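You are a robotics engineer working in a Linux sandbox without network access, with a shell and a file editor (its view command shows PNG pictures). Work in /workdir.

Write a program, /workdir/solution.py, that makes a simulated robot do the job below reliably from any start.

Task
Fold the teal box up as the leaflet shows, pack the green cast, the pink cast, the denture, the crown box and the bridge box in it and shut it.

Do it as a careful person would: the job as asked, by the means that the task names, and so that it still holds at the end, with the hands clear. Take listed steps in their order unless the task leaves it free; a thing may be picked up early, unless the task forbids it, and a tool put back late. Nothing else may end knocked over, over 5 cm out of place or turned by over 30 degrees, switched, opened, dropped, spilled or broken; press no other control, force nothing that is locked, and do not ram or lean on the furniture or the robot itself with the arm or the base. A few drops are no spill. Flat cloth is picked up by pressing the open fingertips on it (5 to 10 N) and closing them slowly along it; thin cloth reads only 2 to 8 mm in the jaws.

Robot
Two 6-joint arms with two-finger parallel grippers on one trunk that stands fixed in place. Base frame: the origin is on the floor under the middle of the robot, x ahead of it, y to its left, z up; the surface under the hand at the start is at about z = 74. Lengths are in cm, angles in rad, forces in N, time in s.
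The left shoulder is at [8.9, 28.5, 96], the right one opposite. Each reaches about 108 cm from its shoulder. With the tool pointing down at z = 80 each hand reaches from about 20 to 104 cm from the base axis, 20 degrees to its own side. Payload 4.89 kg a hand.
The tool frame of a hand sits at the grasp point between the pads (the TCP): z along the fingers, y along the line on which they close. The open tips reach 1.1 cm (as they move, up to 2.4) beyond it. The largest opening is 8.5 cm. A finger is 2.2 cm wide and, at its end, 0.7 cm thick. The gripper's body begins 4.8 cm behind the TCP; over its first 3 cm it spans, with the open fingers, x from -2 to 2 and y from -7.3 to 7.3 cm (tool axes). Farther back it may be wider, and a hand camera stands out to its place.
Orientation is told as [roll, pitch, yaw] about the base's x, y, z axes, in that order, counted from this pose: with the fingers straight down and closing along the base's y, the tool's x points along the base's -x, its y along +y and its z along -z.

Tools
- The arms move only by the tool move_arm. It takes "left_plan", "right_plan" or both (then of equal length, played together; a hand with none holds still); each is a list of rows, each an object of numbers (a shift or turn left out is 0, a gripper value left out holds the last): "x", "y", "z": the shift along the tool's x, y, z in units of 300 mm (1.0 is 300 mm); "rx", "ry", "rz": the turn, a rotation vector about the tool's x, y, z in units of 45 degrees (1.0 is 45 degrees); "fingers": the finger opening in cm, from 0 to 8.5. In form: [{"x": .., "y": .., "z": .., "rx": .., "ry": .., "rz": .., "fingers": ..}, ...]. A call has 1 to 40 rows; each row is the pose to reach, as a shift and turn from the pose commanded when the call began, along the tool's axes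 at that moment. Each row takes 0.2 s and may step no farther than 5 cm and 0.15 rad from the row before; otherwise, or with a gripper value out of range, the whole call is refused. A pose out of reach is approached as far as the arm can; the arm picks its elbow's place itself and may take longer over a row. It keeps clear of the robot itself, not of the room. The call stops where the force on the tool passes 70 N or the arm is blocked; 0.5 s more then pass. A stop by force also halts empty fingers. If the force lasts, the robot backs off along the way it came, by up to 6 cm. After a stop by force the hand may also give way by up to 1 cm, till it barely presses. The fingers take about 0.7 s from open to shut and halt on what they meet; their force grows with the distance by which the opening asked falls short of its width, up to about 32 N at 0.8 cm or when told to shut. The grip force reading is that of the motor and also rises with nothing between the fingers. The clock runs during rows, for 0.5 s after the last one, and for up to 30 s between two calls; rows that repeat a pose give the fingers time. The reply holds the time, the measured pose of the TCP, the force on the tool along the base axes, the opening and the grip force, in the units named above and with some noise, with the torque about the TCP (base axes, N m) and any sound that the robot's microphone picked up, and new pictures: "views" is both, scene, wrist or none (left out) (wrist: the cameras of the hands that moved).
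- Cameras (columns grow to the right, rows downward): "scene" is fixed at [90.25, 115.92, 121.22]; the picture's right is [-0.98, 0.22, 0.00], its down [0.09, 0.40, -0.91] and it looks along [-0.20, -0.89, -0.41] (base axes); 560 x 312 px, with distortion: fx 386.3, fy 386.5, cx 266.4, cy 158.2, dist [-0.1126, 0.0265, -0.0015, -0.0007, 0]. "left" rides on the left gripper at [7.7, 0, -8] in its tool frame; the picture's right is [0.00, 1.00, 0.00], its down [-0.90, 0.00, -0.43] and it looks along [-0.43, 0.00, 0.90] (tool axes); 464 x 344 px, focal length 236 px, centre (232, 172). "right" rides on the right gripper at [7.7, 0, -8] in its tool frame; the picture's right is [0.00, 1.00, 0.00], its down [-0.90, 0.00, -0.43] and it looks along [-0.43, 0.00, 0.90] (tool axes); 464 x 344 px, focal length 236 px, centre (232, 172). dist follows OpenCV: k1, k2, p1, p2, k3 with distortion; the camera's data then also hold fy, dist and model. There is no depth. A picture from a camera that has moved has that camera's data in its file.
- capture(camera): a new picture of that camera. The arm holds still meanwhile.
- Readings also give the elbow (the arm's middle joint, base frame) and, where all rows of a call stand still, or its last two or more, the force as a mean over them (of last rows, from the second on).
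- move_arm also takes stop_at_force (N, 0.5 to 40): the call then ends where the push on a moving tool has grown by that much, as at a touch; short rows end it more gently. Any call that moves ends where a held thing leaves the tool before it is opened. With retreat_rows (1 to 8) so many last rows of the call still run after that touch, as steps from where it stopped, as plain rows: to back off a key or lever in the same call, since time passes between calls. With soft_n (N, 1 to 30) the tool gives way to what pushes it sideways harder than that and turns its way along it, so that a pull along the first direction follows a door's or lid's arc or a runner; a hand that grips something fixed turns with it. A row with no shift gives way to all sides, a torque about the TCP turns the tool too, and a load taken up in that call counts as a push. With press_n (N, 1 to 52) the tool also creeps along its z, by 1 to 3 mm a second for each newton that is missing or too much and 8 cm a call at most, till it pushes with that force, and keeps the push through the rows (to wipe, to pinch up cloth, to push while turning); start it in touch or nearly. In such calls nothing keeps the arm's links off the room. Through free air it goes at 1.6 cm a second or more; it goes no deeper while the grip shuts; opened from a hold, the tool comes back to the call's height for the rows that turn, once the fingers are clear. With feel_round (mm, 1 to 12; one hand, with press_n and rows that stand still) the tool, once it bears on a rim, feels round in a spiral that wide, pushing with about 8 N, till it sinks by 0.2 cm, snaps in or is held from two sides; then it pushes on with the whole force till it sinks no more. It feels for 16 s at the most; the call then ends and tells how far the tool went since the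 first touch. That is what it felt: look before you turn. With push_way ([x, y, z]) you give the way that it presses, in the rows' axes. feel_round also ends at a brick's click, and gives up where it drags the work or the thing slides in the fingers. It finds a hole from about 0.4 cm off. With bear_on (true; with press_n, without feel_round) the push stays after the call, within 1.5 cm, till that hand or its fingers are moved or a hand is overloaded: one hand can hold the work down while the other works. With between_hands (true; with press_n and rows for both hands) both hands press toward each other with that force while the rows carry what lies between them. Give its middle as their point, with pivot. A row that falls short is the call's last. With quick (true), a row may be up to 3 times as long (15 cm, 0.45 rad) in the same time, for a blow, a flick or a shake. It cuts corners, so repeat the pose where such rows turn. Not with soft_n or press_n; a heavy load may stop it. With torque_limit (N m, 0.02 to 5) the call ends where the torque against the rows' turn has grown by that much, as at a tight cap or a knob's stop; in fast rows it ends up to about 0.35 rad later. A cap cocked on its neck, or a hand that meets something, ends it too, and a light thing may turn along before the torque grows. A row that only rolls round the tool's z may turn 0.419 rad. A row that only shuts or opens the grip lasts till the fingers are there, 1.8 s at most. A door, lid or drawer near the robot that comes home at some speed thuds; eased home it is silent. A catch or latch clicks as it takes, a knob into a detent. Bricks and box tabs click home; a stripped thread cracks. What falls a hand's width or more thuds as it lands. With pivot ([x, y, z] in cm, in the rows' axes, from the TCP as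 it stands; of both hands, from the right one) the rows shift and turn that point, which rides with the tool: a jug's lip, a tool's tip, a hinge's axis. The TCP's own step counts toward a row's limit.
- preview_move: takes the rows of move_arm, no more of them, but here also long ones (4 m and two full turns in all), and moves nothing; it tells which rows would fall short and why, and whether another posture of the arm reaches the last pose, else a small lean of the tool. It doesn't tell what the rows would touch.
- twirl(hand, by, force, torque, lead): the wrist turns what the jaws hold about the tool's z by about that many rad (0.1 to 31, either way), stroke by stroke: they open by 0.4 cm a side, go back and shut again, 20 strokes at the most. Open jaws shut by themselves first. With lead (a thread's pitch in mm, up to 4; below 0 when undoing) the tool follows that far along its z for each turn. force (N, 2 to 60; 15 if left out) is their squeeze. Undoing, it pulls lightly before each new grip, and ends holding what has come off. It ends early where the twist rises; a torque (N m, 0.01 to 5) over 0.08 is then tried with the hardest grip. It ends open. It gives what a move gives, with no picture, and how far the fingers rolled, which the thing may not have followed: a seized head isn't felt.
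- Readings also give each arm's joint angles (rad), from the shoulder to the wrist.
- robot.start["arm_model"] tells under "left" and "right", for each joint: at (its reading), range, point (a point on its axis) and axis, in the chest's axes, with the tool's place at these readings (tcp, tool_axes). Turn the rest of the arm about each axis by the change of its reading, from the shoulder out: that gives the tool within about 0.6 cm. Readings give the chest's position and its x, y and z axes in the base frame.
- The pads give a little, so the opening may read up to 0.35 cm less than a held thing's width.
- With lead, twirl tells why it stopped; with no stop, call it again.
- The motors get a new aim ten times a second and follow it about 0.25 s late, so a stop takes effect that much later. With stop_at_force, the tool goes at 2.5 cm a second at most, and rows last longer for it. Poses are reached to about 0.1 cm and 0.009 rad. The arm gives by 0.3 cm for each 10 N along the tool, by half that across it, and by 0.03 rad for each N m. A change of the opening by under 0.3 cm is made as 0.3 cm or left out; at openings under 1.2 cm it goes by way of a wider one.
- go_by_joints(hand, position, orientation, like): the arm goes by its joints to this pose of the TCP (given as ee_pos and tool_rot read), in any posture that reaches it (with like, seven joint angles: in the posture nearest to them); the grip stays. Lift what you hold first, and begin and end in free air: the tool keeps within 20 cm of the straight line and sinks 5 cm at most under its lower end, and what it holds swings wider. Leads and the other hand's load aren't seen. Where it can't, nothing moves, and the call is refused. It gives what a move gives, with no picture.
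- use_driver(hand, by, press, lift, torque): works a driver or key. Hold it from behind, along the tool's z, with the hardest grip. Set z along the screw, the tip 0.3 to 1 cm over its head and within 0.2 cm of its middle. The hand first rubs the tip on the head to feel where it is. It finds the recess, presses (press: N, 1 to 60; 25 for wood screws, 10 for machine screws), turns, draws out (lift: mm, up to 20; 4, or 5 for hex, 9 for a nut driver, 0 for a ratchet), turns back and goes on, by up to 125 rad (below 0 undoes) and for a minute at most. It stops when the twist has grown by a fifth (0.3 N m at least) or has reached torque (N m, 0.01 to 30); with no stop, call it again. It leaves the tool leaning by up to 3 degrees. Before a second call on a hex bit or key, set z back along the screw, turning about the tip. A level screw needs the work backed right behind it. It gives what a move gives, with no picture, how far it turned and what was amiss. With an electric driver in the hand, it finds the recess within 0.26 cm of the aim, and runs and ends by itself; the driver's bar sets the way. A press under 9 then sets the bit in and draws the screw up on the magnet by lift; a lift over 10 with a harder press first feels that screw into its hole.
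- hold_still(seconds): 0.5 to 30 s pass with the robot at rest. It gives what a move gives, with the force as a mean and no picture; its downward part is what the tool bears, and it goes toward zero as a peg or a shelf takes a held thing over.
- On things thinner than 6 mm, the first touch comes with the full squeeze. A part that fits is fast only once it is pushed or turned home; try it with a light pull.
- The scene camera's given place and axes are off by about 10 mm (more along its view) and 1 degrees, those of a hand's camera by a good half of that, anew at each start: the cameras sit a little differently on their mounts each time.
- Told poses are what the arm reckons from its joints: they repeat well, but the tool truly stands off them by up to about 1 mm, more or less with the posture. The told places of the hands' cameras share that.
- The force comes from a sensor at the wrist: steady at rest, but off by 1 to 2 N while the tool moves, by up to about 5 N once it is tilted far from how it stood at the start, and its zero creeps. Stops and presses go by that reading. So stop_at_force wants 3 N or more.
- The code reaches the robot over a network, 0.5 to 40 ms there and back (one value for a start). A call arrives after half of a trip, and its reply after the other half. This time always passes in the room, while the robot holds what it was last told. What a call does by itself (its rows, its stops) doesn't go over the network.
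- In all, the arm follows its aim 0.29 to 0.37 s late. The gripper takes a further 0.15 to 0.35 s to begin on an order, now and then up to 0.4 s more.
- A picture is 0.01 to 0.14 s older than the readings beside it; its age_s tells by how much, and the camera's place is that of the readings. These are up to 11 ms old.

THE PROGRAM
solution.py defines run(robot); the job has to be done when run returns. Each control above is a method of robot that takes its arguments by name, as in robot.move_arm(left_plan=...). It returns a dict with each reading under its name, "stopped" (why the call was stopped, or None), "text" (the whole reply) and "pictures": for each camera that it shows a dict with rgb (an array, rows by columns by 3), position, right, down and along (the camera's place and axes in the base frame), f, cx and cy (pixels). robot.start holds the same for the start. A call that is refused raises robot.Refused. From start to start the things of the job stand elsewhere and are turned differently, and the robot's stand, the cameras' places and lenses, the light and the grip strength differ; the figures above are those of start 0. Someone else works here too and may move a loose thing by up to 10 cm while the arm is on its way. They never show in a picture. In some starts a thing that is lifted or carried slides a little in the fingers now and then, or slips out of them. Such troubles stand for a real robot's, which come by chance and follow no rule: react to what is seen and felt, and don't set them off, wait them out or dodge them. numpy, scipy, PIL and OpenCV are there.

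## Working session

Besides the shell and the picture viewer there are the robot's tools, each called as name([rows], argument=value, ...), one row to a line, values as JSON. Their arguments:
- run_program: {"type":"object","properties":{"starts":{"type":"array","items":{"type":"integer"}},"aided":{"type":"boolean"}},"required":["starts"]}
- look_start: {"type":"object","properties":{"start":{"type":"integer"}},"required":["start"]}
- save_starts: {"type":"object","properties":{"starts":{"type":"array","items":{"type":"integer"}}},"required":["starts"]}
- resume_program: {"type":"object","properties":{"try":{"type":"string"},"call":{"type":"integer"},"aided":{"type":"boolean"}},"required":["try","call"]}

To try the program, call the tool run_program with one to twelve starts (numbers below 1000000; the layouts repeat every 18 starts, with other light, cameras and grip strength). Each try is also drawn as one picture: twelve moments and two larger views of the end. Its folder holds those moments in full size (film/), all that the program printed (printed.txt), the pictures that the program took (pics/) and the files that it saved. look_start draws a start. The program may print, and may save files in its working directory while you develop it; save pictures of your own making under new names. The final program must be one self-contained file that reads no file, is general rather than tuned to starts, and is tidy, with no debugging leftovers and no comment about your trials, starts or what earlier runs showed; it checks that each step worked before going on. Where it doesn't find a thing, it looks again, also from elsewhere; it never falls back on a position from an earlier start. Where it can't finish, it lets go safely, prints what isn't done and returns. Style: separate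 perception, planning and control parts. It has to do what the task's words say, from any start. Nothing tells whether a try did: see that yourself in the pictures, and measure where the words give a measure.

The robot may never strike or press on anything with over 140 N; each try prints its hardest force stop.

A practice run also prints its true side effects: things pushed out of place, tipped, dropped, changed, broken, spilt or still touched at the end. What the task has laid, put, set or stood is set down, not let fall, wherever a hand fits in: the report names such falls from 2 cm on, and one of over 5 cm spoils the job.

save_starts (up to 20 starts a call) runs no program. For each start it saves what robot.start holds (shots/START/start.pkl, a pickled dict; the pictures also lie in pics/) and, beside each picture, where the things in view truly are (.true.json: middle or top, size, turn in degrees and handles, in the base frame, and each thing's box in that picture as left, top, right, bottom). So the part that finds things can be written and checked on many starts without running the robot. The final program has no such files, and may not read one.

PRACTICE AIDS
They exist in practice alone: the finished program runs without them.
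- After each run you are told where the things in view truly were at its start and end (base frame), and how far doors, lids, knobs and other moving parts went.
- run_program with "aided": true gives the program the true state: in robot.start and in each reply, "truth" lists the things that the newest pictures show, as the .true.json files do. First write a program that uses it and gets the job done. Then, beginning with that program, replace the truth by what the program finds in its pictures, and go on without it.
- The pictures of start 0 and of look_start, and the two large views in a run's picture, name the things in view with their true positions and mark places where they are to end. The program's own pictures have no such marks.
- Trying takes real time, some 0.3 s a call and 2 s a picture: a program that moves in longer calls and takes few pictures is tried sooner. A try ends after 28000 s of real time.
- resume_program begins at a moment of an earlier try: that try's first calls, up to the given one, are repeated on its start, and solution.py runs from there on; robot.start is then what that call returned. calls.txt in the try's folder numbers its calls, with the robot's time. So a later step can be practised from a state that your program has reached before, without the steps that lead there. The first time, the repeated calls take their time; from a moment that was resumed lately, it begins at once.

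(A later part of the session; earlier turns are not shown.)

View /workdir/v/in.png

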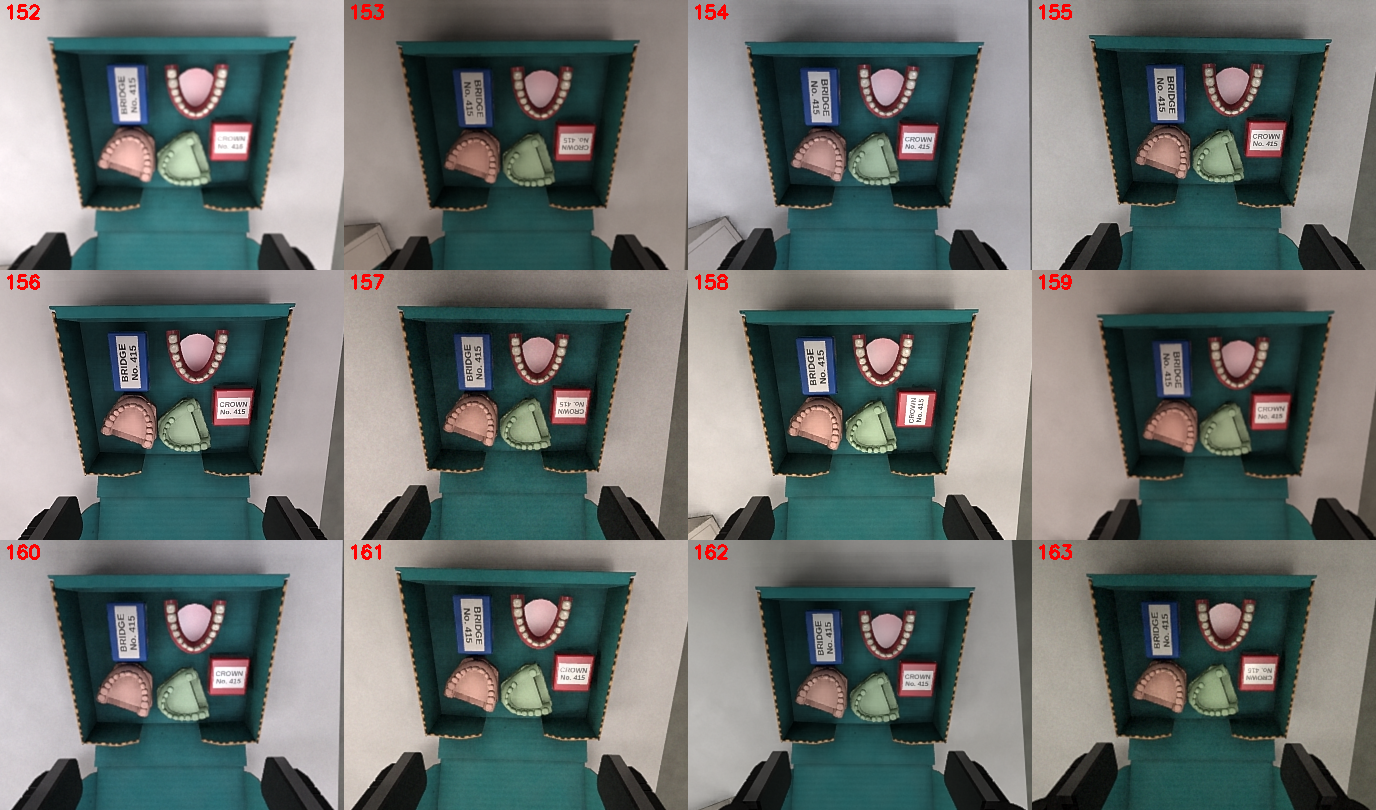

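View /workdir/v/end.png

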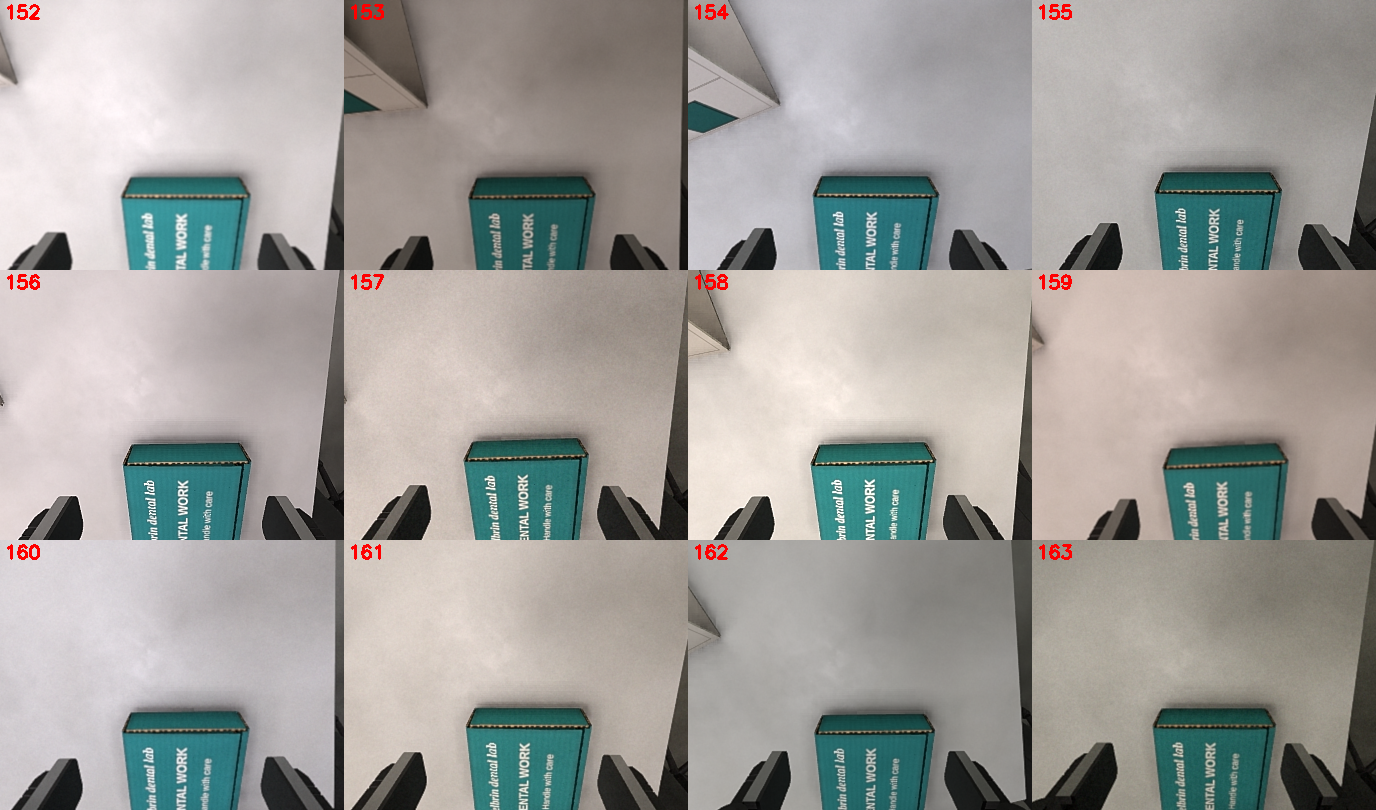

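```bash
cd /workdir && cat dev/src/a_geometry.py
```

```text
"""Fold a mailer box from its flat blank, pack five dental things in it and shut it.

Lengths are in cm, forces in N and angles in degrees unless a name says otherwise.
Poses are 4 x 4 matrices.  The box frame lies on the table under the middle of the box's floor,
with x toward its right side, y toward its lid and z up.
"""
import re
from dataclasses import dataclass, field, replace
from functools import cached_property

import cv2
import numpy as np
from scipy.ndimage import binary_dilation, distance_transform_edt, label, map_coordinates, maximum_filter1d
from scipy.optimize import least_squares
from scipy.spatial.transform import Rotation

# ======================================================================================
# Geometry
# ======================================================================================

X, Y, Z = np.eye(3)
SIDE = {"left": -1, "right": 1}
OTHER = {"left": "right", "right": "left"}
ARM_BASE = {"left": np.array([6.0, 42.0, 0.0]), "right": np.array([6.0, -42.0, 0.0])}
TABLE = 74.0


class Failure(Exception):
    """A step did not work and could not be put right."""


def vec(*values):
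    return np.array(values, float)


def unit(v):
    return np.asarray(v, float) / np.linalg.norm(v)


def sin(degrees):
    return np.sin(np.radians(degrees))


def cos(degrees):
    return np.cos(np.radians(degrees))


def wrap(degrees, period=360.0):
    return (degrees + period / 2) % period - period / 2


def heading(degrees):
    return vec(cos(degrees), sin(degrees), 0)


def bearing(v):
    return np.degrees(np.arctan2(v[1], v[0]))


def rotation_of(vector):
    return cv2.Rodrigues(np.asarray(vector, float))[0]


def turn(axis, degrees):
    return rotation_of(unit(axis) * np.radians(degrees))


def pose(position=(0, 0, 0), rotation=None):
    matrix = np.eye(4)
    matrix[:3, 3] = position
    if rotation is not None:
        matrix[:3, :3] = rotation
    return matrix


def flat_pose(x, y, z, yaw):
    return pose((x, y, z), turn(Z, yaw))


def yaw_of(matrix):
    return bearing(matrix[:3, 0])


def inverse(matrix):
    return pose(-matrix[:3, :3].T @ matrix[:3, 3], matrix[:3, :3].T)


def apply(matrix, points):
    return np.asarray(points, float) @ matrix[:3, :3].T + matrix[:3, 3]


def shifted(matrix, shift):
    return pose(matrix[:3, 3] + shift, matrix[:3, :3])


def at_level(matrix, other):
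    """A pose raised or lowered to the height of another one."""
    return shifted(matrix, (other - matrix)[2, 3] * Z)


def turn_about(point, axis, degrees):
    rotation = turn(axis, degrees)
    return pose(np.asarray(point, float) - rotation @ point, rotation)


def turn_between(a, b):
    """The rotation vector (rad, outer axes) that takes pose a's axes to pose b's."""
    return Rotation.from_matrix(b[:3, :3] @ a[:3, :3].T).as_rotvec()


def is_near(a, b):
    return np.linalg.norm((a - b)[:3, 3]) < 2.5 and np.linalg.norm(turn_between(a, b)) < 0.2


def blend(a, b, share):
    rotation = rotation_of(turn_between(a, b) * share) @ a[:3, :3]
    return pose(a[:3, 3] + (b[:3, 3] - a[:3, 3]) * share, rotation)


def steps(first, last, size):
    """Values from first to last, both included, at most size apart."""
    return np.linspace(first, last, int(np.ceil(abs(last - first) / size - 1e-9)) + 1)


def grid_of(*axes):
    return np.stack(np.meshgrid(*axes), axis=-1).reshape(-1, len(axes))


def both_halves(half):
    """An outline that is symmetric about the y axis, from its right half."""
    return tuple(half) + tuple((-x, y) for x, y in reversed(half))


def at_height(points, height):
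    return np.column_stack([points, np.full(len(points), height)])


def hull(points):
    """The convex outline round points, seen from above; it runs anticlockwise."""
    return cv2.convexHull(np.asarray(points, np.float32)[:, :2].copy())[:, 0].astype(float)


def clearance(outline, points):
    """How far points lie outside a convex outline, seen from above; negative inside."""
    sides = np.roll(outline, -1, axis=0) - outline
    offsets = np.asarray(points, float)[..., None, :2] - outline
    depth = ((offsets[..., 0] * sides[:, 1] - offsets[..., 1] * sides[:, 0]) / np.hypot(*sides.T)).max(axis=-1)
    shares = np.clip((offsets * sides).sum(axis=-1) / (sides ** 2).sum(axis=1), 0, 1)
    return np.where(depth > 0, np.linalg.norm(offsets - shares[..., None] * sides, axis=-1).min(axis=-1), depth)


def excess(values, limit):
    return np.maximum(np.asarray(values) - limit, 0)


# ---- The gripper ----

WIDE_OPEN = 8.5
FINGER_HALF_WIDTH = 1.1
PAD_THICKNESS = 0.7
CAMERA_PLACE = vec(7.7, 0, -8)


def tip_reach(gap):
    """How far the fingertips reach beyond the TCP; they swing forward as they close."""
    return np.sqrt(5.75 ** 2 - (gap / 2 - 0.55) ** 2) - 3.3


def tool_axes(camera, lean=0.0, toward=None):
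    """Fingers down, the camera on the given side, the wrist leaning toward a level direction."""
    x = unit(camera)
    upright = np.column_stack([x, np.cross(-Z, x), -Z])
    return turn(np.cross(Z, x if toward is None else toward), lean) @ upright


def tool_at(point, axes, local):
    """The tool pose that puts a point given in the tool frame at a place."""
    return pose(np.asarray(point, float) - axes @ np.asarray(local, float), axes)


def tips_at(point, axes, gap):
    return tool_at(point, axes, (0, 0, tip_reach(gap)))


def tips_against(point, normal, axes, gap):
    """The tool pose in which the fingertips just touch a plane, their middle facing the point."""
    corners = np.array([(x * FINGER_HALF_WIDTH, y * (gap / 2 + back), -rise)
                        for x in (-1, 1) for y in (-1, 1)
                        for back, rise in ((PAD_THICKNESS, 0.0), (1.2, 0.7))])
    stand_off = np.max(-(corners @ axes.T) @ normal)
    return tips_at(np.asarray(point, float) + stand_off * normal, axes, gap)


# ---- The box ----

CARD = 0.3


@dataclass(frozen=True)
class Panel:
    """A piece of the blank: its outline and its crease, as they lie in the flat blank."""
    parent: str
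    crease: tuple
    outward: tuple
    outline: tuple


def make_panels():
    panels = {
        "floor": Panel("", (0, 0), (0, 0), both_halves([(9.65, -8.15), (9.65, 8.15)])),
        "front wall": Panel("floor", (0, -8.15), (0, -1),
                            both_halves([(9.75, -13.7), (9.75, -8.15)])),
        "wall top": Panel("front wall", (0, -13.7), (0, -1),
                          both_halves([(9.3, -14.35), (9.3, -13.7)])),
        "inner wall": Panel("wall top", (0, -14.35), (0, -1), both_halves(
            [(3.6, -19.5), (3.9, -19.8), (6.8, -19.8), (7.1, -19.5), (9.0, -19.5), (9.3, -14.35)])),
        "back wall": Panel("floor", (0, 8.15), (0, 1), both_halves([(9.55, 8.15), (9.55, 13.65)])),
        "lid": Panel("back wall", (0, 13.65), (0, 1), both_halves([(9.2, 13.65), (9.2, 28.85)])),
        "flap": Panel("lid", (0, 28.85), (0, 1), both_halves([(8.65, 28.85), (7.45, 33.4)])),
    }
    for name, s in SIDE.items():
        def mirrored(points):
            return tuple((s * x, y) for x, y in points)

        panels[f"{name} side"] = Panel("floor", (s * 9.65, 0), (s, 0), mirrored(
            [(9.65, -8.0), (15.05, -8.0), (15.05, 8.0), (9.65, 8.0)]))
        for end, e in (("front", -1), ("back", 1)):
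            panels[f"{name} {end} ear"] = Panel(f"{name} side", (s * 12.4, e * 7.85), (0, e), mirrored(
                [(9.95, e * 7.85), (14.85, e * 7.85), (14.85, e * 11.8), (13.85, e * 13.75),
                 (9.95, e * 13.75)]))
        panels[f"{name} wing"] = Panel("lid", (s * 9.2, 21.3), (s, 0), mirrored(
            [(9.2, 14.25), (9.9, 14.4), (10.9, 15.05), (11.9, 16.15), (12.8, 17.7), (13.65, 19.5),
             (13.65, 26.5), (9.2, 28.25)]))
    return panels


PANELS = make_panels()


def panel_pose(name, angles):
    """Where a panel's points of the flat blank go when the creases stand at these angles."""
    panel = PANELS[name]
    if not panel.parent:
        return np.eye(4)
    fold = turn_about(vec(*panel.crease, CARD / 2), np.cross(vec(*panel.outward, 0), Z),
                      angles.get(name, 0.0))
    return panel_pose(panel.parent, angles) @ fold


def panel_poses(angles):
    """As panel_pose, for all panels."""
    poses = {"floor": np.eye(4)}
    for name, panel in list(PANELS.items())[1:]:
        axis = (panel.outward[1], -panel.outward[0], 0)
        poses[name] = poses[panel.parent] @ turn_about(vec(*panel.crease, CARD / 2), axis, angles.get(name, 0.0))
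    return poses


@dataclass(frozen=True)
class Box:
    """Where the box is and how far its creases are folded."""
    x: float
    y: float
    yaw: float
    angles: dict = field(default_factory=dict)

    @property
    def frame(self):
        return flat_pose(self.x, self.y, TABLE, self.yaw)

    @property
    def lid_slope(self):
        """How steeply the lid's far crease stands over the back wall's foot."""
        _, y, z = apply(panel_pose("lid", self.angles), (0, 28.85, CARD / 2))
        return bearing((y - 8.15, z))

    def folded(self, angles):
        return replace(self, angles={**self.angles, **angles})


# ---- The things to pack ----

@dataclass(frozen=True)
class Grip:
    """How a thing is held: the direction of closing and the fingertips' place, in its own frame."""
    across: float
    offset: float
    width: float
    height: float


@dataclass(frozen=True)
class Kind:
    """A thing's colour, corners and grips, and its place in the box, which suits the first grip."""
    hue: float
    corners: np.ndarray
    symmetry: int
    grips: tuple
    place: tuple


def solid(*layers):
    return np.vstack([at_height(both_halves(half), z) for heights, half in layers for z in heights])


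CAST = solid(((0.0, 1.0), [(2.4, 2.9), (3.3, 1.3), (2.07, -2.1), (0.0, -2.9)]),
             ((1.9,), [(3.05, 2.6), (3.05, 1.5), (2.2, -1.3), (0.8, -2.5)]),
             ((2.5,), [(2.7, 2.3), (2.7, 1.2), (2.0, -1.1), (0.7, -2.2)]))
DENTURE = solid(((0.3, 0.8), [(3.1, 2.8), (3.25, 2.15), (2.7, -0.5), (1.85, -1.9), (0.65, -2.7)]),
                ((1.8,), [(2.7, 2.1), (2.65, 0.9), (2.2, -0.5), (1.6, -1.45), (0.45, -2.25)]))
CAST_GRIPS = (Grip(90, 0.0, 5.0, 1.35), Grip(0, 1.2, 6.6, 0.6))
RED = -12
KINDS = {
    "green cast": Kind(125, CAST, 360, CAST_GRIPS, (-1.1, 4.2, 110)),
    "pink cast": Kind(27, CAST, 360, CAST_GRIPS, (4.7, 2.7, -21)),
    "denture": Kind(RED, DENTURE, 360, (Grip(0, 1.2, 6.25, 0.9), Grip(90, 0.0, 5.5, 0.5)), (-2.55, -3.7, 180)),
    "crown box": Kind(RED, solid(((0.0, 2.2), [(2.1, 2.1), (2.1, -2.1)])), 90,
                      (Grip(0, 0.0, 4.2, 1.1),), (-6.45, 1.2, 90)),
    "bridge box": Kind(238, solid(((0.0, 2.2), [(2.9, 1.9), (2.9, -1.9)])), 180,
                       (Grip(90, 0.0, 3.8, 1.1), Grip(0, 0.0, 5.8, 0.6)), (4.35, -3.5, -90)),
}


@dataclass(frozen=True)
class Thing:
    """Where a thing stands, and by how much its outline differed from the pictures."""
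    name: str
    x: float
    y: float
    z: float
    yaw: float
    misfit: float = 0.0

    @property
    def frame(self):
        return flat_pose(self.x, self.y, self.z, self.yaw)

    @property
    def place(self):
        return vec(self.x, self.y, self.z)

    @property
    def corners(self):
        return apply(self.frame, KINDS[self.name].corners)

    def motion_to(self, other):
        """The least motion that brings this thing to where another sighting shows it."""
        yaw = self.yaw + wrap(other.yaw - self.yaw, KINDS[self.name].symmetry)
        return replace(other, yaw=yaw).frame @ inverse(self.frame)

    def moved(self, motion):
        frame = motion @ self.frame
        return Thing(self.name, *frame[:3, 3], yaw_of(frame))
```

```bash
cd /workdir && cat dev/src/b_perception.py
```

```text
# ======================================================================================
# Perception
# ======================================================================================

MOUNT_PLAY = vec(0.5, 0.5, 1.2, 0.6, 0.6, 0.6)


class View:
    """A picture from a hand's camera."""

    def __init__(self, hand, picture, tool, gap, mounts):
        self.hand, self.mounts = hand, mounts
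        self.rgb = np.asarray(picture["rgb"], np.float32)
        self.focal, self.centre = picture["f"], vec(picture["cx"], picture["cy"]) - 0.5
        self.told = pose(picture["position"], np.column_stack([picture[k] for k in ("right", "down", "along")]))
        red, green, blue = self.rgb.transpose(2, 0, 1)
        self.cyan = np.minimum(green, blue + 0.15 * green) - red
        self.teal = (self.cyan > 0.3 * np.maximum(green, blue) + 3) & (green > 0.7 * blue)
        self.clear = ~self.cover(self._finger_shapes(tool, gap), np.zeros(6))

    @cached_property
    def tint(self):
        """Each pixel's colour against the table's white, as a complex number: its angle is the hue."""
        smooth = cv2.GaussianBlur(self.rgb, (0, 0), 0.8)
        red, green, blue = np.log(smooth + 8).transpose(2, 0, 1)
        tint, light = (red - green) + 1j * (green - blue), smooth.max(axis=2)
        white = tint[self.clear & ~self.teal & (light < 250) & (light > 0.7 * np.percentile(light, 90))]
        if len(white) > 1500:
            tint -= np.median(white.real) + 1j * np.median(white.imag)
        return np.where(smooth.min(axis=2) < 240, tint, 0)

    @staticmethod
    def _finger_shapes(tool, gap):
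        sections = ((0.6, 1.7, -0.5, 1.3), (-0.8, 1.7, -0.5, 1.9), (-3.6, 1.7, -0.5, 2.0),
                    (-4.2, 2.5, -0.7, 3.6), (-6.5, 2.5, -1.5, 3.6))
        rings = [[(x * half, s * (gap / 2 + y), tip_reach(gap) + z) for x in (-1, 1) for y in (inner, outer)]
                 for s in (-1, 1) for z, half, inner, outer in sections]
        return [apply(tool, rings[k] + rings[k + 1]) for k in range(len(rings) - 1) if (k + 1) % len(sections)]

    def camera(self, mount=None):
        mount = self.mounts[self.hand] if mount is None else mount
        return self.told @ pose(mount[:3], rotation_of(np.radians(mount[3:])))

    def project(self, points, mount=None):
        local = apply(inverse(self.camera(mount)), points)
        return self.centre + self.focal * local[..., :2] / np.maximum(local[..., 2:], 0.5)

    def trace(self, pixels, height):
        """Where the rays through these pixels reach a height."""
        camera = self.camera()
        flat = (np.asarray(pixels, float) - self.centre) / self.focal
        rays = flat @ camera[:3, :2].T + camera[:3, 2]
        return camera[:3, 3] + rays * (height - camera[2, 3]) / np.minimum(rays[..., 2:], -0.05)

    def cover(self, shapes, mount=None):
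        """The pixels that convex shapes, given by their corners, take up."""
        mask = np.zeros(self.rgb.shape[:2], np.uint8)
        for corners in shapes:
            outline = cv2.convexHull(np.round(8 * self.project(corners, mount)).astype(np.int32))
            cv2.fillConvexPoly(mask, outline, 1, shift=3)
        return mask > 0

    def read(self, image, pixels):
        """An image's values at pixels; NaN outside the picture and on the fingers."""
        image = np.where(self.clear, image, np.nan).astype(np.float32)
        return map_coordinates(image, np.moveaxis(pixels[..., ::-1], -1, 0), order=1, cval=np.nan)


# ---- Fitting outlines ----

def outline_samples(corners, spacing):
    """Points along a closed outline of 2-D corners, and the outward normals there."""
    corners = np.asarray(corners, float)
    sense = np.sign(cv2.contourArea(corners.astype(np.float32), oriented=True))
    points, normals = [], []
    for a, b in zip(corners, np.roll(corners, -1, axis=0)):
        count = int(np.linalg.norm(b - a) / spacing + 0.5)
        points += [a + (b - a) * (k + 0.5) / count for k in range(count)]
        normals += [sense * unit((b - a)[::-1] * (1, -1))] * count
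    return np.array(points), np.array(normals)


def find_steps(view, image, pixels, normals, reach, least):
    """How far along its normal from each pixel an image's values fall off; NaN where they don't."""
    offsets = np.arange(-reach - 2, reach + 2.1, 0.5)
    profiles = view.read(image, pixels[:, None] + offsets[:, None] * normals[:, None])
    falls = np.nan_to_num(profiles[:, :-8] - profiles[:, 8:]) * (1 - 0.3 * np.abs(offsets[4:-4]) / reach)
    around = falls.argmax(axis=1)[:, None] + np.arange(9)
    step = np.take_along_axis(profiles, around, axis=1)
    inner, outer = step[:, :2].max(axis=1), step[:, -2:].min(axis=1)
    shares = np.clip((step - outer[:, None]) / np.maximum(inner - outer, 1e-6)[:, None], 0, 1)
    places = offsets[around[:, 0]] + 0.5 * shares.sum(axis=1) - 0.25
    return np.where((inner - outer > least) & (outer < 0.5 * inner), places, np.nan)


# ---- The box ----

GOOD_MATCH, POOR_MATCH = 0.12, 0.25
PANEL_SAMPLES = {name: outline_samples(panel.outline, 0.7) for name, panel in PANELS.items()}


def box_shapes(box, heights=(0.0, CARD)):
    poses = panel_poses(box.angles)
    return [apply(box.frame @ poses[name], np.vstack([at_height(panel.outline, z) for z in heights]))
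            for name, panel in PANELS.items()]


def raised_shapes(box):
    """The parts of the box that stand higher than the things."""
    least = vec(-np.inf, -np.inf, TABLE + 2.8)
    return [np.maximum(shape, least) for shape in box_shapes(box) if shape[:, 2].max() > least[2]]


@dataclass
class Edges:
    """Points on the box's outline in one view, and where the picture shows them."""
    view: View
    points: dict
    normals: np.ndarray
    seen: np.ndarray

    def misfit(self, box, mount=None):
        poses = panel_poses(box.angles)
        points = np.vstack([apply(poses[name], part) for name, part in self.points.items()])
        return np.sum((self.view.project(apply(box.frame, points), mount) - self.seen) * self.normals, axis=1)


def find_box_edges(view, box, reach):
    """Looks for the box's outline within some pixels of where it is expected."""
    poses, hidden = panel_poses(box.angles), view.cover(box_shapes(box))
    points, normals, seen = {}, [], []
    for name, (flat, outward) in PANEL_SAMPLES.items():
        placed = box.frame @ poses[name]
        face = CARD if apply(inverse(placed), view.camera()[:3, 3])[2] > CARD / 2 else 0.0
        local = at_height(flat, face)
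        pixels = view.project(apply(placed, local))
        along = view.project(apply(placed, at_height(flat + 0.1 * outward[:, ::-1] * (-1, 1), face))) - pixels
        beyond = view.project(apply(placed, at_height(flat + 0.1 * outward, face))) - pixels
        normal = along[:, ::-1] * (1, -1) / np.maximum(np.linalg.norm(along, axis=1, keepdims=True), 1e-9)
        spread = np.sum(normal * beyond, axis=1)
        normal *= np.sign(spread)[:, None]
        free = view.read(hidden, pixels[:, None] + vec(3, 5)[:, None] * normal[:, None]).max(axis=1) == 0
        places = find_steps(view, np.maximum(view.cyan, 0), pixels, normal, reach, 10)
        keep = free & (np.abs(spread) > 0.05) & np.isfinite(places)
        points[name] = local[keep]
        normals.append(normal[keep])
        seen.append((pixels + places[:, None] * normal)[keep])
    return Edges(view, points, np.vstack(normals), np.vstack(seen))


def search_box(views, guess, reach, turn_reach):
    """The best of a grid of places round a guess, judged by teal inside the outline and none outside."""
    shifts, turns = steps(-reach, reach, 1.0 + reach / 12), steps(-turn_reach, turn_reach, 5)
    grid = np.stack(np.meshgrid(shifts, shifts, [0.0]), axis=-1).reshape(-1, 1, 3)
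    scores = np.zeros((len(turns), len(grid)))
    for view in views:
        teal = cv2.blur(np.where(view.clear, 2.0 * view.teal - 1, 0).astype(np.float32), (5, 5))
        inside, outside = outline_probes(view, guess)
        for row, change in enumerate(turns):
            frame = replace(guess, yaw=guess.yaw + change).frame
            for points, sign in ((inside, 1), (outside, -1)):
                u, v = np.moveaxis(view.project(apply(frame, points) + grid).astype(np.float32), -1, 0)
                scores[row] += sign * cv2.remap(teal, u, v, cv2.INTER_NEAREST).sum(axis=1)
    row, column = np.unravel_index(scores.argmax(), scores.shape)
    return replace(guess, x=guess.x + grid[column, 0, 0], y=guess.y + grid[column, 0, 1], yaw=guess.yaw + turns[row])


def outline_probes(view, box):
    """Points in the box frame that lie just inside and just outside its outline, seen from a view."""
    eye, cell = apply(inverse(box.frame), view.camera()[:3, 3]), 0.5
    shadow = np.zeros((240, 240), np.uint8)
    for shape in box_shapes(box, (CARD,)):
        rays = apply(inverse(box.frame), shape) - eye
        cast = eye[:2] - rays[:, :2] * eye[2] / np.minimum(rays[:, 2:], -1.0)
        cv2.fillPoly(shadow, [np.round(cast / cell + 120).astype(np.int32)], 1)
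    depth = cell * (distance_transform_edt(shadow) - distance_transform_edt(1 - shadow))
    rings = [np.argwhere(np.abs(depth - level) < 0.3)[:, ::-1] for level in (1.5, -1.5)]
    return [at_height((ring[np.linspace(0, len(ring) - 1, 120).astype(int)] - 120) * cell, 0.0) for ring in rings]


def fit_box(views, guess, free=()):
    """Fits the box's place and the angles of some creases; also tells how well the outline agrees."""
    def state(values):
        return Box(*values[:3], {**guess.angles, **dict(zip(free, values[3:]))})

    first = values = vec(guess.x, guess.y, guess.yaw, *(guess.angles.get(name, 0.0) for name in free))
    for reach in (12, 8, 5, 3, 3):
        edges = [find_box_edges(view, state(values), reach) for view in views]
        values = least_squares(
            lambda v: np.concatenate([e.misfit(state(v)) for e in edges] + [0.02 * (v - first)]),
            values, bounds=(first - 10, first + 10), loss="cauchy", f_scale=reach / 5, max_nfev=8).x
    return state(values)


def search_angles(views, box, ranges):
    """The box with some creases at the angles at which its outline covers the teal pixels best."""
    def agreement(folded):
        shapes = box_shapes(folded)
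        return sum((2.0 * view.teal[view.cover(shapes) & view.clear] - 1).sum() for view in views)

    choices = grid_of(*(steps(least, most, 6) for least, most in ranges.values()))
    return max((box.folded(dict(zip(ranges, angles))) for angles in choices), key=agreement)


def mismatch(views, box):
    """The share of the box's outline that the views don't bear out."""
    wrong = []
    for view in views:
        inside, outside = (view.read(view.teal, view.project(apply(box.frame, points)))
                           for points in outline_probes(view, box))
        wrong += [1 - inside, outside]
    wrong = np.concatenate(wrong)
    return np.nansum(wrong) / max(np.isfinite(wrong).sum(), 1)


def locate_box(views, guess, ranges):
    """The box near a guess, or where it has been pushed to; the creases named may have any angle in their ranges."""
    def refined(box):
        for _ in range(2):
            for name in ranges:
                together = {name, "back wall"} if name == "lid" else {name}
                box = search_angles(views, box, {crease: ranges[crease] for crease in ranges if crease in together})
            box = fit_box(views, search_box(views, box, 2, 5), tuple(ranges))
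        return box

    boxes = [refined(guess)]
    if mismatch(views, boxes[0]) > GOOD_MATCH:
        boxes += [refined(search_box(views, box, 12, 30)) for box in (guess, boxes[0])]
    return min(boxes, key=lambda box: mismatch(views, box))


def calibrate(mounts, sightings):
    """Fits how the cameras sit on their mounts to views of the blank: a list of (box, views)."""
    hands = list(SIDE)
    values = np.concatenate([mounts[hand] for hand in hands] + [(b.x, b.y, b.yaw) for b, _ in sightings])

    def boxes(v):
        return [Box(*row) for row in v[12:].reshape(-1, 3)]

    def misfit(v):
        return np.concatenate([e.misfit(boxes(v)[k], v[6 * hands.index(e.view.hand):][:6]) for k, e in edges]
                              + [v[:12] / np.tile(MOUNT_PLAY, 2)])

    for reach in (12, 8, 4, 3, 3):
        edges = [(k, find_box_edges(view, box, reach))
                 for k, (box, (_, views)) in enumerate(zip(boxes(values), sightings)) for view in views]
        values = least_squares(misfit, values, loss="soft_l1", f_scale=reach / 5, max_nfev=8).x
        mounts.update(zip(hands, values[:12].reshape(2, 6)))
    return boxes(values)


def find_blank(views):
    """The flat blank: the largest teal patch on the table."""
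    cells = table_cells(1.0)
    votes = np.array([view.read(view.teal, view.project(cells)) for view in views])
    patch = np.nansum(votes, axis=0) > np.maximum(0.6 * np.isfinite(votes).sum(axis=0), 1)
    labels, count = label(patch)
    areas = np.bincount(labels[patch], minlength=1)
    if areas.max() < 500:
        return None
    x, y, _ = cells[labels == areas.argmax()].mean(axis=0)
    return search_box(views, Box(x, y, 0.0), 12, 180)


def table_cells(size):
    """A grid over the part of the table's plane that matters."""
    x, y = np.meshgrid(np.arange(10, 135, size), np.arange(-65, 90, size), indexing="ij")
    return np.dstack([x, y, np.full_like(x, TABLE)])


# ---- The table and the leaflet ----

@dataclass(frozen=True)
class Bench:
    """The table's top and the leaflet's footprint (None if there is none), as outlines in the base frame."""
    top: np.ndarray
    leaflet: np.ndarray

    def from_leaflet(self, points):
        return np.full(points.shape[:-1], np.inf) if self.leaflet is None else clearance(self.leaflet, points)


def table_votes(views, cells, near):
    """For each cell: 1 where the views show the table's colour there, -1 where they don't."""
    votes = []
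    for view in views:
        pixels = view.project(cells)
        light = view.read(view.rgb.max(axis=2), pixels)
        sample = light[near & np.isfinite(light) & (view.read(view.teal, pixels) == 0)]
        if len(sample) > 100:
            votes.append(np.clip(8 * (light / np.percentile(sample, 80) - 0.74), -1, 1)
                         * (1 - view.read(view.teal, pixels)))
    return np.nansum(votes, axis=0) / np.maximum(np.isfinite(votes).sum(axis=0), 1)


def find_table(views, blank):
    """The rectangle that takes in the most of the table's colour."""
    cells = table_cells(0.5)
    middle = apply(blank.frame, (0, 7, 0))
    votes = table_votes(views, cells, np.linalg.norm(cells - middle, axis=2) < 45).ravel()
    best = (-np.inf, None)
    for direction in steps(0, 89, 1):
        axes = turn(Z, direction)[:2, :2]
        index = np.round((cells - middle)[..., :2].reshape(-1, 2) @ axes + 150).astype(int).clip(0, 299)
        sums = np.bincount(index @ (300, 1), votes, 300 * 300).reshape(300, 300)
        bounds = np.array([(135, 165), (135, 165)])
        for axis in (0, 1, 0, 1):
            running = np.cumsum(np.take(sums, range(*bounds[1 - axis]), axis=1 - axis).sum(axis=1 - axis))
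            bounds[axis] = running[:150].argmin() + 1, 150 + running[150:].argmax() + 1
        (a, b), (c, d) = bounds
        corners = middle[:2] + (np.array([(a, c), (b, c), (b, d), (a, d)]) - 150.5) @ axes.T
        best = max(best, (sums[a:b, c:d].sum(), corners), key=lambda pair: pair[0])
    return hull(best[1])


def find_leaflet(views, blank):
    """The outline under the leaflet, from its lowest row of teal pictures; None if none is seen."""
    points = np.concatenate([table_cells(1.0).reshape(-1, 3) + height * Z for height in steps(3, 7, 0.5)])
    hits, sightings = np.zeros(len(points)), np.zeros(len(points))
    for view in views:
        on_blank = binary_dilation(view.cover(box_shapes(blank)), iterations=3)
        seen = view.read(np.where(on_blank, np.nan, view.teal), view.project(points))
        hits, sightings = hits + (seen > 0.5), sightings + np.isfinite(seen)
    row = points[(hits >= 4) & (hits >= 0.8 * sightings), :2]
    if len(row) < 20:
        return None
    near = row
    for width in (10, 5, 3):
        middle = near.mean(axis=0)
        along, back = np.linalg.svd(near - middle, full_matrices=False)[2]
        near = row[np.abs((row - middle) @ back) < width]
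    back *= np.sign((middle - (blank.x, blank.y)) @ back)
    first, last = np.percentile((near - middle) @ along, (1, 99)) + (-5.5, 5.5)
    return hull(middle + np.array([(first, -3.5), (last, -3.5), (last, 16), (first, 16)]) @ (along, back))


# ---- The things to pack ----

COMPASS = np.array([heading(direction)[:2] for direction in range(0, 360, 10)])


@dataclass(frozen=True)
class Blob:
    """A coloured patch, traced down to a level: how far it reaches in each direction (NaN: hidden)."""
    eye: np.ndarray
    middle: np.ndarray
    extent: np.ndarray


def with_teeth(view, patch, level, hidden):
    """A patch together with the small white parts that stand out along its rim."""
    middle = view.trace(np.argwhere(patch).mean(axis=0)[::-1], level)
    per_cm = view.focal / np.linalg.norm(view.camera()[:3, 3] - middle)
    distance = cv2.distanceTransform((~patch).astype(np.uint8), cv2.DIST_L2, 3) / per_cm
    light = cv2.GaussianBlur(view.rgb[..., 0], (0, 0), 0.8)
    around = cv2.morphologyEx(light, cv2.MORPH_OPEN, np.ones((int(1.1 * per_cm) | 1,) * 2, np.uint8))
    ground = np.percentile(light[(distance > 1.0) & (distance < 1.8)], 75)
    teeth = (distance < 1.0) & (light > 1.03 * ground) & (light > 1.1 * around + 3) & ~hidden & ~view.teal
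    return patch | teeth


def find_blobs(view, hue, level, screens):
    """The patches of a hue that have about the size of the things, leaving out some shapes that screen them."""
    hidden = ~view.clear | view.cover(screens)
    coloured = (np.abs(view.tint) > 0.11) & (np.abs(wrap(np.angle(view.tint, deg=True) - hue)) < 24) & ~hidden
    coloured = cv2.morphologyEx(coloured.astype(np.uint8), cv2.MORPH_CLOSE, np.ones((3, 3), np.uint8))
    doubtful = binary_dilation(hidden, iterations=3, border_value=1)

    def outlines(mask):
        contours = cv2.findContours(mask, cv2.RETR_EXTERNAL, cv2.CHAIN_APPROX_NONE)[0]
        return [cv2.convexHull(contour) for contour in contours
                if len(contour) > 30 and 2.5 < np.ptp(view.trace(contour[:, 0], level), axis=0).max() < 13]

    joined, blobs = np.zeros_like(coloured), []
    for outline in outlines(coloured):
        cv2.fillConvexPoly(joined, outline, 1)
    for outline in outlines(joined):
        patch = cv2.fillConvexPoly(np.zeros_like(coloured), outline, 1) > 0
        if abs(wrap(np.angle(view.tint[patch & ~view.teal & ~hidden].sum(), deg=True) - hue)) > 19:
            continue
        pixels = np.argwhere(with_teeth(view, patch, level, doubtful) if hue == RED else patch)[:, ::-1]
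        points = view.trace(pixels, level)[:, :2]
        reach = points @ COMPASS.T
        column, row = pixels[reach.argmax(axis=0)].T
        extent = reach.max(axis=0)
        if (extent + np.roll(extent, len(COMPASS) // 2)).min() > 2 and doubtful[row, column].mean() < 0.45:
            blobs.append(Blob(view.camera()[:3, 3], (points.min(axis=0) + points.max(axis=0)) / 2,
                              np.where(doubtful[row, column], np.nan, extent)))
    return blobs


def fit_thing(name, blobs, level):
    """The place and turn at which a thing's outline agrees best with its blobs."""
    kind, yaws = KINDS[name], np.arange(0, KINDS[name].symmetry, 1.5)
    turned = (kind.corners[:, :2] @ (1, 1j)) * np.exp(1j * np.radians(yaws))[:, None]
    turned = np.dstack([turned.real, turned.imag])
    seen = np.concatenate([blob.extent for blob in blobs])
    known = np.isfinite(seen)
    terms = np.tile(np.column_stack([COMPASS, np.ones(len(COMPASS))]), (len(blobs), 1))[known]
    places = np.tile(blobs[0].middle, (len(yaws), 1))
    for _ in range(3):
        expected = []
        for blob in blobs:
            scale = (blob.eye[2] - level) / (blob.eye[2] - level - kind.corners[:, 2:])
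            cast = blob.eye[:2] + (places[:, None] + turned - blob.eye[:2]) * scale
            expected.append((cast @ COMPASS.T).max(axis=1))
        gaps = (seen - np.hstack(expected))[:, known]
        change = gaps @ np.linalg.pinv(terms).T
        places += change[:, :2]
    misfits = np.hypot((gaps - change @ terms.T).std(axis=1), 0.4 * change[:, 2])
    best = misfits.argmin()
    return Thing(name, *places[best], level, yaws[best], misfits[best])


def find_things(views, name, level, screens):
    """All sightings of a thing, the most convincing first; things of one hue are told by their outlines."""
    hue, groups = KINDS[name].hue, []

    def best_fit(blobs):
        return min((fit_thing(rival, blobs, level) for rival, kind in KINDS.items() if kind.hue == hue),
                   key=lambda thing: thing.misfit)

    sightings = [(best_fit([blob]), blob) for view in views for blob in find_blobs(view, hue, level, screens)]
    for thing, blob in sorted(sightings, key=lambda pair: pair[0].misfit):
        group = next((g for first, g in groups if np.linalg.norm(first.place - thing.place) < 2.5), None)
        if group is None:
            groups.append((thing, [blob]))
        elif thing.misfit < 0.3:
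            group.append(blob)
    things = [best_fit(group) for _, group in groups]
    return sorted((thing for thing in things if thing.name == name), key=lambda thing: thing.misfit)
```

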